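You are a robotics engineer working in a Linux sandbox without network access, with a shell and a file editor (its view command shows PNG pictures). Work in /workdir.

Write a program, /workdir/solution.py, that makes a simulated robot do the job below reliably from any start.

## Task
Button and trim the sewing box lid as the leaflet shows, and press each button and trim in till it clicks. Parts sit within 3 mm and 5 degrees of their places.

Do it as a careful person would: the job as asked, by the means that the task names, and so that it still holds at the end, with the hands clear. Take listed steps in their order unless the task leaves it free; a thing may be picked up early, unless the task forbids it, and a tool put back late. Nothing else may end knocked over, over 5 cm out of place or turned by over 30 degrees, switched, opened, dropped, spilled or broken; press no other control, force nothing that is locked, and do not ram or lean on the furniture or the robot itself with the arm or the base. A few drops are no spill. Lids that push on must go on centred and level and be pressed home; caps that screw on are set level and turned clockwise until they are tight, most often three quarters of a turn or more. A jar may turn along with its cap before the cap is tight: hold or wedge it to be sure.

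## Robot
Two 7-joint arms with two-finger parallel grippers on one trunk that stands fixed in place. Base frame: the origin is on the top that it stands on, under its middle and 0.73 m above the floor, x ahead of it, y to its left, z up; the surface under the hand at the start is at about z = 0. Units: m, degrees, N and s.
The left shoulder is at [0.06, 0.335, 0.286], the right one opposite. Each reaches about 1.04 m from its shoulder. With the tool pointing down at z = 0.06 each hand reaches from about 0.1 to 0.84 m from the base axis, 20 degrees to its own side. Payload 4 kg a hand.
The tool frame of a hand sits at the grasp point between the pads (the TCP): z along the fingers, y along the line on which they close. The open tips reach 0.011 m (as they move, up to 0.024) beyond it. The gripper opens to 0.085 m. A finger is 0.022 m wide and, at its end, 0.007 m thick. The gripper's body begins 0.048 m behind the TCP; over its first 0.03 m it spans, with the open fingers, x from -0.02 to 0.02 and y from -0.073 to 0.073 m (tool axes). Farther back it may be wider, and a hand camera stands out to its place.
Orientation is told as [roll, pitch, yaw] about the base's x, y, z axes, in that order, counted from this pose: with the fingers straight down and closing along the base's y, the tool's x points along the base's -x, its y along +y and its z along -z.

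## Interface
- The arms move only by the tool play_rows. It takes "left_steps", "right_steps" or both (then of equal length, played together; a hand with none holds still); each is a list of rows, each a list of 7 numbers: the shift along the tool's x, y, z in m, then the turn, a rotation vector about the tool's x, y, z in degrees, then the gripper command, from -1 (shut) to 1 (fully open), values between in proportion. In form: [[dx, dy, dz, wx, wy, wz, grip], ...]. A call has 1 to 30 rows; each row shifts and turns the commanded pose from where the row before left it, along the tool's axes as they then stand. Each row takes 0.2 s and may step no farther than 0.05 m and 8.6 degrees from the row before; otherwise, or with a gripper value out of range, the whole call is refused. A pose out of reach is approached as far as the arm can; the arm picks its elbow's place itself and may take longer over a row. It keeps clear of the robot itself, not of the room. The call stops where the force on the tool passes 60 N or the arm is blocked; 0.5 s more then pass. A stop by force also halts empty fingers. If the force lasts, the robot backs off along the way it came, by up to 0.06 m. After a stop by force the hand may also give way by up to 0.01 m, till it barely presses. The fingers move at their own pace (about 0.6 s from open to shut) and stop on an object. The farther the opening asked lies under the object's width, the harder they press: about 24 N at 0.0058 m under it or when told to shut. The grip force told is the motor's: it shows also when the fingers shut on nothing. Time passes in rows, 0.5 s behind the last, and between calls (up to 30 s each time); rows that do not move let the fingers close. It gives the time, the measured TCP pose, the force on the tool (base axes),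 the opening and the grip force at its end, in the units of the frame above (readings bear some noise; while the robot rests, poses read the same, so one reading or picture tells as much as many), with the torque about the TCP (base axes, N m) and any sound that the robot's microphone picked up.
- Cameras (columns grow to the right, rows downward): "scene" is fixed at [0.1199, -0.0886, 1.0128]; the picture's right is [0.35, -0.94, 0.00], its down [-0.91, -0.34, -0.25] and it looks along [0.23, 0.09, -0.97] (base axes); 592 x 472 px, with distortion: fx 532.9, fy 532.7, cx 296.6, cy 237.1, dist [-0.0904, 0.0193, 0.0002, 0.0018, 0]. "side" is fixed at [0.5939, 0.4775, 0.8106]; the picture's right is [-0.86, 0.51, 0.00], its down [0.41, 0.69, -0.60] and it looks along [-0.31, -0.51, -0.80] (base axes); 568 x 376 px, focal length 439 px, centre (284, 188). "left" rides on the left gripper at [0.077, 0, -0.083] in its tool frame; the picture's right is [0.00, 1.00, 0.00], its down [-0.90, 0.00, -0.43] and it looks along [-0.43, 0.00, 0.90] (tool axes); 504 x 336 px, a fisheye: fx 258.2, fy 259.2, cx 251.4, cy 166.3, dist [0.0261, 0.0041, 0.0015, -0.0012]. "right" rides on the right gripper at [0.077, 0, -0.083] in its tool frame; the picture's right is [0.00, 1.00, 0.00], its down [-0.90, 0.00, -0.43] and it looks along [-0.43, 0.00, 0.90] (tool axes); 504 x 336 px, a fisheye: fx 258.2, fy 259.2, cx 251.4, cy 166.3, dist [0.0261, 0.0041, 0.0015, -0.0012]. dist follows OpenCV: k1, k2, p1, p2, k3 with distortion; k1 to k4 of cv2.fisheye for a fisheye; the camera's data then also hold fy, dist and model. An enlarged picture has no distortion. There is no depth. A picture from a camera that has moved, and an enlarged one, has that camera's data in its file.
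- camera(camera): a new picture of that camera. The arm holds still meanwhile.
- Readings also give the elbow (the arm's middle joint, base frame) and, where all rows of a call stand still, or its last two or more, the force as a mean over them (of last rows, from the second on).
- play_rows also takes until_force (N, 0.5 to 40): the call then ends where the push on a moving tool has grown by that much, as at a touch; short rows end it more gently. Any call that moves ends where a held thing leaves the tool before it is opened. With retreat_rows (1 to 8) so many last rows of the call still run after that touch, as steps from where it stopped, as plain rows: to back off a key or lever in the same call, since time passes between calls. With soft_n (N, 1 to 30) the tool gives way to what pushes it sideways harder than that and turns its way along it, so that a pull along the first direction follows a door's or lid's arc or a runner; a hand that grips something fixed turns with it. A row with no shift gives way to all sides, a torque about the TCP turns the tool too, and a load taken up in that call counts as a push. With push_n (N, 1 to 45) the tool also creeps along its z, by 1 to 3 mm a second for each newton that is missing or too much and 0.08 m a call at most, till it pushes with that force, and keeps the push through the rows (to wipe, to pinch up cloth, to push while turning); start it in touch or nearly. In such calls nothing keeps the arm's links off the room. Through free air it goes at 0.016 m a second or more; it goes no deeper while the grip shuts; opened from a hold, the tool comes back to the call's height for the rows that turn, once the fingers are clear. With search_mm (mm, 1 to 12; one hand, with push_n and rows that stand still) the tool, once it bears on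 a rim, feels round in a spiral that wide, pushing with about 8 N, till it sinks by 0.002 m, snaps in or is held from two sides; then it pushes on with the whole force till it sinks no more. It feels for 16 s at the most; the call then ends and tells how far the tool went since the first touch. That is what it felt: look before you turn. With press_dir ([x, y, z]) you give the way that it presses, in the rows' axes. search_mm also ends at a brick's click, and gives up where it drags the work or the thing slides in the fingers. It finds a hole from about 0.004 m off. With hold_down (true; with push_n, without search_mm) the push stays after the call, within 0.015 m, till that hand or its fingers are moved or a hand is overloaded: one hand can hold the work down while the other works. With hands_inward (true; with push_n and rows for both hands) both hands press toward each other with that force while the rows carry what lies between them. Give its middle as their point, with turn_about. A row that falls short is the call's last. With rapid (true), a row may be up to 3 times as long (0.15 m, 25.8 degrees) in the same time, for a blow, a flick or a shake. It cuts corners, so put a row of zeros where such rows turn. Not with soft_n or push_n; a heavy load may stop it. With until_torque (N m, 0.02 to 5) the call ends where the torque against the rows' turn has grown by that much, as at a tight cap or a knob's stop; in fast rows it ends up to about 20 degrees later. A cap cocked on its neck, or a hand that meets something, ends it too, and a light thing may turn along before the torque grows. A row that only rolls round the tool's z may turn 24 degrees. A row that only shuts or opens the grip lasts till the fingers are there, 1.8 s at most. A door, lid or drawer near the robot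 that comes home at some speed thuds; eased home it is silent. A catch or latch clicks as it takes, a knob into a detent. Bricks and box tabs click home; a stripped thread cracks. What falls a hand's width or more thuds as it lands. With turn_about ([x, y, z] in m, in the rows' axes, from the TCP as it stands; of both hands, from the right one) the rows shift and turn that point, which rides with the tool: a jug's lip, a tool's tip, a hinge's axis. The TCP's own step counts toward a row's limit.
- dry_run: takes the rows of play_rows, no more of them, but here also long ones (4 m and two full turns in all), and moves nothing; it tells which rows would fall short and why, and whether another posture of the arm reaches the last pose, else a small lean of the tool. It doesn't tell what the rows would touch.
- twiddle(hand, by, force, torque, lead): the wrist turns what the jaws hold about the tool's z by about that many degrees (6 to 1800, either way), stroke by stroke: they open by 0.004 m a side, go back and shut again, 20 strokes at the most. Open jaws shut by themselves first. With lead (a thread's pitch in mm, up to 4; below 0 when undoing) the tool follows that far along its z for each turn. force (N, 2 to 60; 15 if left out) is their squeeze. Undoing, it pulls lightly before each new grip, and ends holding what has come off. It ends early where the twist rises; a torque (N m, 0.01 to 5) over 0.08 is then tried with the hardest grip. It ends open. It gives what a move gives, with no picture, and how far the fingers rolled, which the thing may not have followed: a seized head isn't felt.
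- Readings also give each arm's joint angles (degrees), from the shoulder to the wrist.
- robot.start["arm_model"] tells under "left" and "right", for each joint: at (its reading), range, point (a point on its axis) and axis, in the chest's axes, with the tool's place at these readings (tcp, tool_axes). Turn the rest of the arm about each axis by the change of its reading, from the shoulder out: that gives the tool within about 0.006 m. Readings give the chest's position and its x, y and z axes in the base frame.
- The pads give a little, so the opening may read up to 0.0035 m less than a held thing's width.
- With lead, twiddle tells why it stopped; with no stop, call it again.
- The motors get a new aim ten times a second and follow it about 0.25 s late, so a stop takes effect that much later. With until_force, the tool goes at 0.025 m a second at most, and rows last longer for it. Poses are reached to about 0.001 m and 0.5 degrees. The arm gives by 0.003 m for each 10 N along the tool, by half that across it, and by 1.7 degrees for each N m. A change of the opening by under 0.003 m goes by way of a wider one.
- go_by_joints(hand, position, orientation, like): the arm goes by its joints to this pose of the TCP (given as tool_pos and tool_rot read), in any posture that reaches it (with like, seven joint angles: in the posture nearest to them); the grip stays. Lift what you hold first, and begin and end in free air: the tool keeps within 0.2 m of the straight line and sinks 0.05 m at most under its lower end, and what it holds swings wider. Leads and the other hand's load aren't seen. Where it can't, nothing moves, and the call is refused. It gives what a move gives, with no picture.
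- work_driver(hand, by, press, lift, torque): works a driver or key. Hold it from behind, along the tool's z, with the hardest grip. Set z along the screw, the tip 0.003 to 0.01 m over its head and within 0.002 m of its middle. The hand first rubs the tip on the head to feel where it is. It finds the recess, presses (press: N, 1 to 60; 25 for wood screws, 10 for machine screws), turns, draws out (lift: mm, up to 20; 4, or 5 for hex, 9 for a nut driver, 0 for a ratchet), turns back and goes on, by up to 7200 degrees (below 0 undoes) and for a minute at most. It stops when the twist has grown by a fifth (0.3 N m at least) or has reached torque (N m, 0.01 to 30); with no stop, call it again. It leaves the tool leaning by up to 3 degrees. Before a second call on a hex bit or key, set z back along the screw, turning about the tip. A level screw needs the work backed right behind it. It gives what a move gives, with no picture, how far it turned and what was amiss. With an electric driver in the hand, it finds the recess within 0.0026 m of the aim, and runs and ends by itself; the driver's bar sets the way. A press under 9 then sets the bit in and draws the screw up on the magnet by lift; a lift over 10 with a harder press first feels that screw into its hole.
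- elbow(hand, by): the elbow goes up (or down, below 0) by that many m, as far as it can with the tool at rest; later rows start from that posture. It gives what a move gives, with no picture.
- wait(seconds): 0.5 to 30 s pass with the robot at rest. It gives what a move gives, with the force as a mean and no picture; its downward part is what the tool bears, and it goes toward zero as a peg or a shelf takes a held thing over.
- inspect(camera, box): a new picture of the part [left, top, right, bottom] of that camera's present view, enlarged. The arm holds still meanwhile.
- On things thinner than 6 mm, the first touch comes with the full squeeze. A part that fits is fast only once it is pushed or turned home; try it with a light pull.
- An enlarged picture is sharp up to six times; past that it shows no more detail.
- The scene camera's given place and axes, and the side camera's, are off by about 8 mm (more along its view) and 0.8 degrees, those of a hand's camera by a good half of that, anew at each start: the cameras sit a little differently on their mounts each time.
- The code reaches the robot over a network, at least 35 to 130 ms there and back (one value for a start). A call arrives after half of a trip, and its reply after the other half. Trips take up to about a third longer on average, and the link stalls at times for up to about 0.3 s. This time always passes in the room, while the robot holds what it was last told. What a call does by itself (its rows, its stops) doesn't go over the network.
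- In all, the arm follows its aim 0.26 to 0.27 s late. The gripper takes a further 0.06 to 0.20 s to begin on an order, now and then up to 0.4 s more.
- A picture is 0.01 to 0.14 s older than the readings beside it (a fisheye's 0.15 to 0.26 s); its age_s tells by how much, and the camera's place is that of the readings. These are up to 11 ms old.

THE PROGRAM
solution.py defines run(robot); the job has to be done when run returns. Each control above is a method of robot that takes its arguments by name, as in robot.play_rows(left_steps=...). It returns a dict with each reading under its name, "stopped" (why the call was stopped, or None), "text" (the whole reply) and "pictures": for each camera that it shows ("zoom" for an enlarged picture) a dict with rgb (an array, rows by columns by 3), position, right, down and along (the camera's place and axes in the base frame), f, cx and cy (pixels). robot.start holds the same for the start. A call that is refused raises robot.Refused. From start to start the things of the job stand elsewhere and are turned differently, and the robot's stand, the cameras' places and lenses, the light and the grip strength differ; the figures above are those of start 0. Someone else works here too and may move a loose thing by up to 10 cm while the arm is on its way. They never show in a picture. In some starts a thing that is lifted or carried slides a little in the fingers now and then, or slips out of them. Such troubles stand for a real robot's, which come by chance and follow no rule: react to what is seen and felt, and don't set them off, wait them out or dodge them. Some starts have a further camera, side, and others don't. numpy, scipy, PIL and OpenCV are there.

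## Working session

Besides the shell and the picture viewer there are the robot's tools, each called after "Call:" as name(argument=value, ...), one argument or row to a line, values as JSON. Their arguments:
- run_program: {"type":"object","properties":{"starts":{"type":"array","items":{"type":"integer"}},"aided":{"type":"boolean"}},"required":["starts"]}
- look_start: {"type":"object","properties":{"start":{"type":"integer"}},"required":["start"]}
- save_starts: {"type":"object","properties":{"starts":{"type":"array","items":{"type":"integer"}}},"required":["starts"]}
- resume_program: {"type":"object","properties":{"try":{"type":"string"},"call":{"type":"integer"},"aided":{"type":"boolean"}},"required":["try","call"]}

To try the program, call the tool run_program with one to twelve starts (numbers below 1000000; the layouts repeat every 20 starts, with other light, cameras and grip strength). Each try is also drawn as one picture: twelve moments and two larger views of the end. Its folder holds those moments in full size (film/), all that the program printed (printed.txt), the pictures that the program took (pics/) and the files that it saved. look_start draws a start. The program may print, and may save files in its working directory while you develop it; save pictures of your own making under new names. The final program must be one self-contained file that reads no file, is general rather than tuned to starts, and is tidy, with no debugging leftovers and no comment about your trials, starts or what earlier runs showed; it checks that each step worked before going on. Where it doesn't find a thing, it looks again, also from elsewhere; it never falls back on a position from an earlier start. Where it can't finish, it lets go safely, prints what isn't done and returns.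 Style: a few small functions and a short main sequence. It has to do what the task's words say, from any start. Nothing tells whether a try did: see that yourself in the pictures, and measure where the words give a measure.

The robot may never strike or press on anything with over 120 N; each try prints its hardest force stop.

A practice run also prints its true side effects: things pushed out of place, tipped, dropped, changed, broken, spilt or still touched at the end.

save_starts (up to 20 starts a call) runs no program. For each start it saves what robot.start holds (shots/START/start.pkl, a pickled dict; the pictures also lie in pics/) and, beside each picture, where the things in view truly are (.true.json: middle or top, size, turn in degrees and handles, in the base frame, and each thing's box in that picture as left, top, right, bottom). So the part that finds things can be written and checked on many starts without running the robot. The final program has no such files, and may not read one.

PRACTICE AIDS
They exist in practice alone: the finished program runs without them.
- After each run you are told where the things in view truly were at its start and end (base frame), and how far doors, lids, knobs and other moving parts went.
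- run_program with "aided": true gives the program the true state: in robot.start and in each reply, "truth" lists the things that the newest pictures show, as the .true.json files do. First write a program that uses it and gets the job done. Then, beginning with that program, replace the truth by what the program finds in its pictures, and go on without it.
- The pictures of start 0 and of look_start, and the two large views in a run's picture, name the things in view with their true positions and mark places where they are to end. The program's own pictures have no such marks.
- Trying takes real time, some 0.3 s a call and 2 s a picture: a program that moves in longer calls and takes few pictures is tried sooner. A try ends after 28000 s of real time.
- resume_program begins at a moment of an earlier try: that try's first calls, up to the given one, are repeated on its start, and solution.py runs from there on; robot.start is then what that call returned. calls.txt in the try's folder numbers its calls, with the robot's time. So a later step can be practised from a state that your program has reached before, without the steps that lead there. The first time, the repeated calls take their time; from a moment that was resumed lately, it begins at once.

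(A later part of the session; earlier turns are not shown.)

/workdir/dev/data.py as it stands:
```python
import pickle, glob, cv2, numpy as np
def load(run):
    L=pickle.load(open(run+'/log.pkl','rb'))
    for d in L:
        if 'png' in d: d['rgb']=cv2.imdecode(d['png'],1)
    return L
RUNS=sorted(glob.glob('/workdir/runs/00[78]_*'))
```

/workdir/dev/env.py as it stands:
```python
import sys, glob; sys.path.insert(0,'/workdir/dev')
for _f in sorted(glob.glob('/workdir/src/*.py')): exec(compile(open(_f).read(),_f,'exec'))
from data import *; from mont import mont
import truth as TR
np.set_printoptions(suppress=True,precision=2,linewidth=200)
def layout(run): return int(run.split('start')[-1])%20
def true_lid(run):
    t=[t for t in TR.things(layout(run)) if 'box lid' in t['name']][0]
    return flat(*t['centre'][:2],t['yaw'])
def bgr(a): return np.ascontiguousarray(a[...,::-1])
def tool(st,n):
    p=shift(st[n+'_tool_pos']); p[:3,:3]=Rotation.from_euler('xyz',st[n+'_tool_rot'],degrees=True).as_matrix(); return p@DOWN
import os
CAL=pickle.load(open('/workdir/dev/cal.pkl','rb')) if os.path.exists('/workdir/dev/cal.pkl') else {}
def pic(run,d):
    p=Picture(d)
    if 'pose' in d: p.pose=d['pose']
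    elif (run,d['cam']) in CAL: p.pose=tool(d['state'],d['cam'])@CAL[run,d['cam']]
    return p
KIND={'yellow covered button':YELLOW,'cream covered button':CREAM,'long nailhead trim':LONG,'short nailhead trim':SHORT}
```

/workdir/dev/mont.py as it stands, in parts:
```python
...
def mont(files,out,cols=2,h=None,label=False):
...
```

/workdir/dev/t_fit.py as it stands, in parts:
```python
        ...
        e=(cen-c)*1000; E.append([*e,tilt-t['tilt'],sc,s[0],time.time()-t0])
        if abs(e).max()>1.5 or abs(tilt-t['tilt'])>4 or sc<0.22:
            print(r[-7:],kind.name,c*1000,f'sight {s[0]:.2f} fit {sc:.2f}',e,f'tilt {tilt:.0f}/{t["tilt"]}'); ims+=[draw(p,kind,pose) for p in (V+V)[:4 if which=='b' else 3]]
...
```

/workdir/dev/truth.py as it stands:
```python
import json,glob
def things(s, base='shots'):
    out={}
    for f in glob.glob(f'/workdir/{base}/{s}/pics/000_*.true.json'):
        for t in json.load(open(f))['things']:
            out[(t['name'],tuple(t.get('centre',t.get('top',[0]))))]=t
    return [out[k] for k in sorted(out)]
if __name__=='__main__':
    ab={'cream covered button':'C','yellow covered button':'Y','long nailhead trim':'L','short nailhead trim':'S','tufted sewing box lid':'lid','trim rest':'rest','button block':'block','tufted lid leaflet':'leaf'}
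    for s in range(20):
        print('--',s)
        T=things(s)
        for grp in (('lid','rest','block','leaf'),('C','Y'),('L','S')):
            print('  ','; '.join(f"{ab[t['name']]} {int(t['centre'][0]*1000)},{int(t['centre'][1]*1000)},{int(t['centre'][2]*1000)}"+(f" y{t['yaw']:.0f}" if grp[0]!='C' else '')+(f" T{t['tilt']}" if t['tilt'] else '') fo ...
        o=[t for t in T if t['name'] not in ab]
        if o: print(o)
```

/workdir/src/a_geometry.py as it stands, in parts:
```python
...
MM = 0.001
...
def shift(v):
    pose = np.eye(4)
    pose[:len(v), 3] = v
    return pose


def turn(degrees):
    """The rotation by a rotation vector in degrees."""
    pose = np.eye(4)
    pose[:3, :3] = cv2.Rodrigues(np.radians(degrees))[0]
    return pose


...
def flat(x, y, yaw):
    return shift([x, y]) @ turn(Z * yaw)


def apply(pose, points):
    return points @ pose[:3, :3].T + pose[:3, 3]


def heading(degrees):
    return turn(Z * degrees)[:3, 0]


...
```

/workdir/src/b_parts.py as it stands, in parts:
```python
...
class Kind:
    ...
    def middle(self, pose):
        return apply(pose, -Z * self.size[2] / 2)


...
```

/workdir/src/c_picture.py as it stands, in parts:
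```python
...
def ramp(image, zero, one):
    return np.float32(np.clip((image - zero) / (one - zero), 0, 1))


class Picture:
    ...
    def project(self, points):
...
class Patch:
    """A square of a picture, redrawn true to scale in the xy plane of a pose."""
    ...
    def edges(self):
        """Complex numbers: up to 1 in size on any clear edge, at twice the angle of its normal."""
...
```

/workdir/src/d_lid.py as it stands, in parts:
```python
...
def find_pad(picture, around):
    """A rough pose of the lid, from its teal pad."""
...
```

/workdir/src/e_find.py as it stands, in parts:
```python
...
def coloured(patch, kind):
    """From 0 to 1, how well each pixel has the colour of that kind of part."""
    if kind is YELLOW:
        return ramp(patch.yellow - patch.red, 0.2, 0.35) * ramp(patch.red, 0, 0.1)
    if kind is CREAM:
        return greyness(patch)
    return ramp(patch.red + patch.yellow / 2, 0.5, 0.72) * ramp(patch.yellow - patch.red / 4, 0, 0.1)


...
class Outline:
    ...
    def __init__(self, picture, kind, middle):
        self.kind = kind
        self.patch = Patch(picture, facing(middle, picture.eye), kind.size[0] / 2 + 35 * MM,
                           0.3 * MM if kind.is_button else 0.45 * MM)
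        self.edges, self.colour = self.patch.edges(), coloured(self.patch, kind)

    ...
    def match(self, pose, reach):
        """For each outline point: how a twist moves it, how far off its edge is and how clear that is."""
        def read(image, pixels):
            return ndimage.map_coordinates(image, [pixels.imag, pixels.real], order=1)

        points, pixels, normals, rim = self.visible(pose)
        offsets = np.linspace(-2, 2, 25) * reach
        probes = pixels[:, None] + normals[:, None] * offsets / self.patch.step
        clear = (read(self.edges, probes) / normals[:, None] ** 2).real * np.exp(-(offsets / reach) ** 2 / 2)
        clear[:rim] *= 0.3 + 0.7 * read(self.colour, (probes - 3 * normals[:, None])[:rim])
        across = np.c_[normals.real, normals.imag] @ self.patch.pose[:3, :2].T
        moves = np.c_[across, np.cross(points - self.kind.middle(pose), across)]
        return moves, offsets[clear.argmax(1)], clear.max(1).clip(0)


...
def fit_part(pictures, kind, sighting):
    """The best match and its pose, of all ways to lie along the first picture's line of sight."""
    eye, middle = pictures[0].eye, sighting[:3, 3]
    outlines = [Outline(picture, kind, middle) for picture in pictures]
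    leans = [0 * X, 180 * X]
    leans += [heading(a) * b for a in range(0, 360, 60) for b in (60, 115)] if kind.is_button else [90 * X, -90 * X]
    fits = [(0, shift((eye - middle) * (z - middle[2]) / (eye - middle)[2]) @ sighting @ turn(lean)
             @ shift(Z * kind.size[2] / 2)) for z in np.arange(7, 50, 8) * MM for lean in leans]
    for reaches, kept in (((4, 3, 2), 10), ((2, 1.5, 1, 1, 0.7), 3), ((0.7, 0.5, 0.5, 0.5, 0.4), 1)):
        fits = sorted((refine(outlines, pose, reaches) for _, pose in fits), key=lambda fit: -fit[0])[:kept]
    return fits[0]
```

View /workdir/dev/b.png

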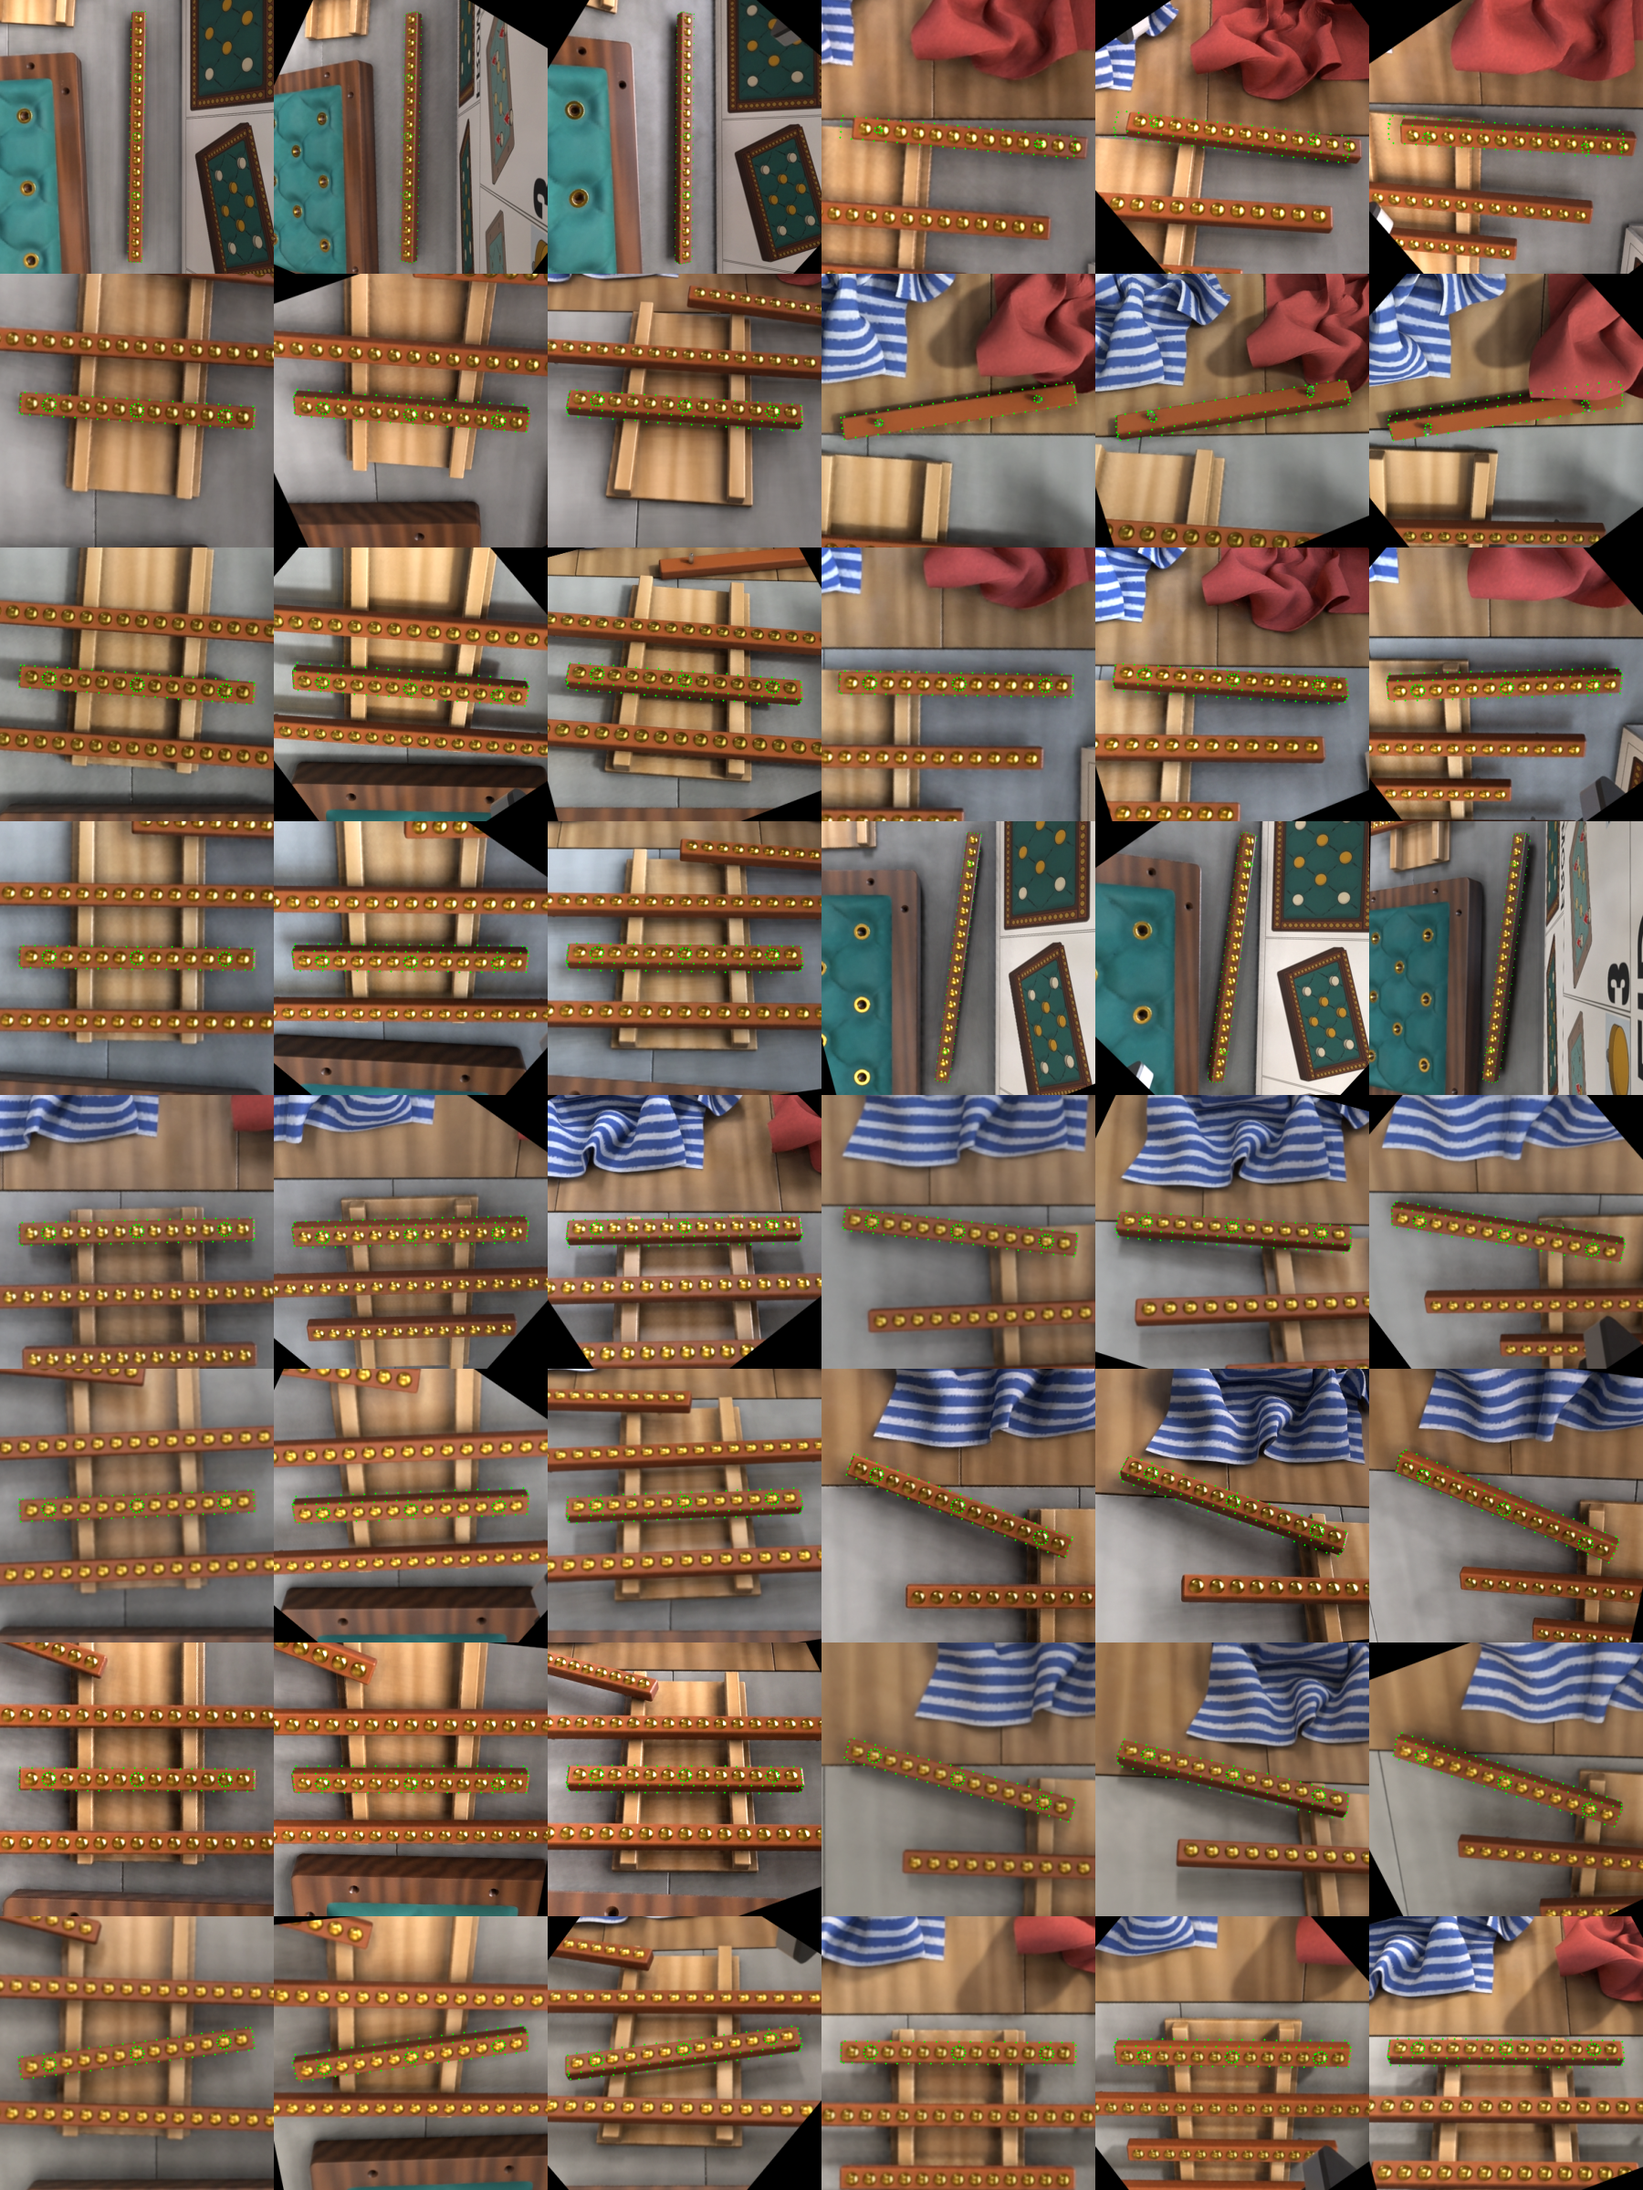

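```bash
cd /workdir; python3 - <<'E'
s=open('src/e_find.py').read()
s=s.replace('''    return ramp(patch.red + patch.yellow / 2, 0.5, 0.72) * ramp(patch.yellow - patch.red / 4, 0, 0.1)
''','''    vivid = ramp(patch.red + patch.yellow / 2, 0.5, 0.72)
    under_glare = 0.6 * ramp(patch.red - patch.yellow / 2, 0.15, 0.23)
    return np.maximum(vivid, under_glare) * ramp(patch.yellow - patch.red / 4, -0.03, 0.03)
''')
s=s.replace("self.patch.edges(), coloured(self.patch, kind)","self.patch.edges(), ramp(coloured(self.patch, kind), -0.3, 0.6)")
s=s.replace("clear[:rim] *= 0.3 + 0.7 * read(","clear[:rim] *= read(")
a=s.index("    leans = [0 * X"); b=s.index("    for reaches, kept")
s=s[:a]+'''    if kind.is_button:
        ways = [turn(heading(a) * lean) for lean in (0, 60, 115, 180) for a in range(0, 360, 60 if lean % 180 else 360)]
    else:
        ways = [shift(X * along * MM) @ turn(X * roll) for along in (-6, 0, 6) for roll in (0, 90, 180, 270)]
    fits = [(0, shift((eye - middle) * (z - middle[2]) / (eye - middle)[2]) @ sighting @ way
             @ shift(Z * kind.size[2] / 2)) for z in np.arange(7, 50, 8) * MM for way in ways]
'''+s[b:]
open('src/e_find.py','w').write(s)
s=open('dev/t_fit.py').read()
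s=s.replace("sc<0.22","sc<0.14").replace("abs(e).max()>1.5","abs(e).max()>2")
open('dev/t_fit.py','w').write(s)
E
python3 dev/t_fit.py t
python3 - <<'E'
exec(open('/workdir/dev/env.py').read())
ims=[]
for i in (0,2,9):
    r=RUNS[i]; L=load(r); t=[t for t in TR.things(layout(r)) if 'lid leaflet' in t['name']][0]; print(t)
    T=flat(*t['centre'][:2],t['yaw']+90); slope=np.degrees(np.arctan2(265,152.5))
    face=T@shift([-.0965,0,0])@turn(-Y*slope)
    best=None
    for d in L:
        if d['tag'] and d['cam']!='scene':
            p=pic(r,d); P=Patch(p,face@shift([.15,0,0]),.25,5*MM); n=P.seen[10:-10,20:-20].sum()*(apply(inv(face),p.eye)[2]>0.2)
            if best is None or n>best[0]: best=(n,p)
    p=best[1]; P=Patch(p,face@shift([.15,0,0]),.25,1*MM); im=bgr(cv2.remap(p.rgb,np.float32(p.project(P.points)),None,1))
    for g in range(0,501,50): im[g,::4]=255; im[::4,g]=255
    ims.append(im)
    for d in [d for d in L if d['cam']=='scene'][:1]:
        p=Picture(d); p.pose=CAL[r]@inv(find_pad(p,CAL[r][:3,3]))@p.pose
        P=Patch(p,face@shift([.15,0,0]),.25,1*MM); im=bgr(cv2.remap(p.rgb,np.float32(p.project(P.points)),None,1)); im[P.red<-.25]=(255,0,255)
        for g in range(0,501,50): im[g,::4]=255; im[::4,g]=255
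        ims.append(im)
mont(ims[0::2]+ims[1::2],'/workdir/dev/a.png',3)
E
```

```text
_start0 long trim [ 483. -121.   10.] sight 0.84 fit 0.17 [-0.67 -0.45 -0.88] tilt 6/0
_start1 short trim [ 406. -510.   10.] sight 0.88 fit 0.13 [-0.56  0.58 -0.76] tilt 178/180
start28 long trim [ 490. -170.   10.] sight 0.41 fit 0.13 [ 0.51  0.2  -0.71] tilt 3/0
start28 short trim [ 358. -418.   17.] sight 0.59 fit 0.22 [-0.05  1.06 -0.51] tilt 6/0
start30 short trim [ 265. -482.   13.] sight 0.87 fit 0.14 [ 0.09 -0.03 -0.98] tilt 4/4
start36 short trim [ 419. -409.   10.] sight 0.84 fit 0.13 [ 0.1   0.14 -1.07] tilt 179/180
24
[[-0.67 -0.71 -1.62 -2.89  0.13  0.41  1.23]
 [-0.38 -0.43 -1.52 -0.83  0.13  0.71  1.28]
 [ 0.    0.21 -0.93  1.32  0.2   0.81  1.37]
 [ 0.43  0.77 -0.43  3.44  0.24  0.89  1.44]
 [ 0.51  1.06  0.27  6.23  0.25  0.97  2.  ]]
{'name': 'tufted lid leaflet', 'centre': [0.625, -0.09, 0.133], 'size': [0.42, 0.193, 0.265], 'yaw': -90.0, 'tilt': 0, 'foot_top_z': [0.0, 0.265], 'box': [-41, 159, 239, 375]}
{'name': 'tufted lid leaflet', 'centre': [0.626, -0.224, 0.133], 'size': [0.42, 0.193, 0.265], 'yaw': -89.0, 'tilt': 0, 'foot_top_z': [0.0, 0.265], 'box': [-41, 92, 260, 323]}
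{'name': 'tufted lid leaflet', 'centre': [0.627, -0.093, 0.133], 'size': [0.42, 0.193, 0.265], 'yaw': -89.0, 'tilt': 0, 'foot_top_z': [0.0, 0.265], 'box': [-29, 98, 369, 337]}
```

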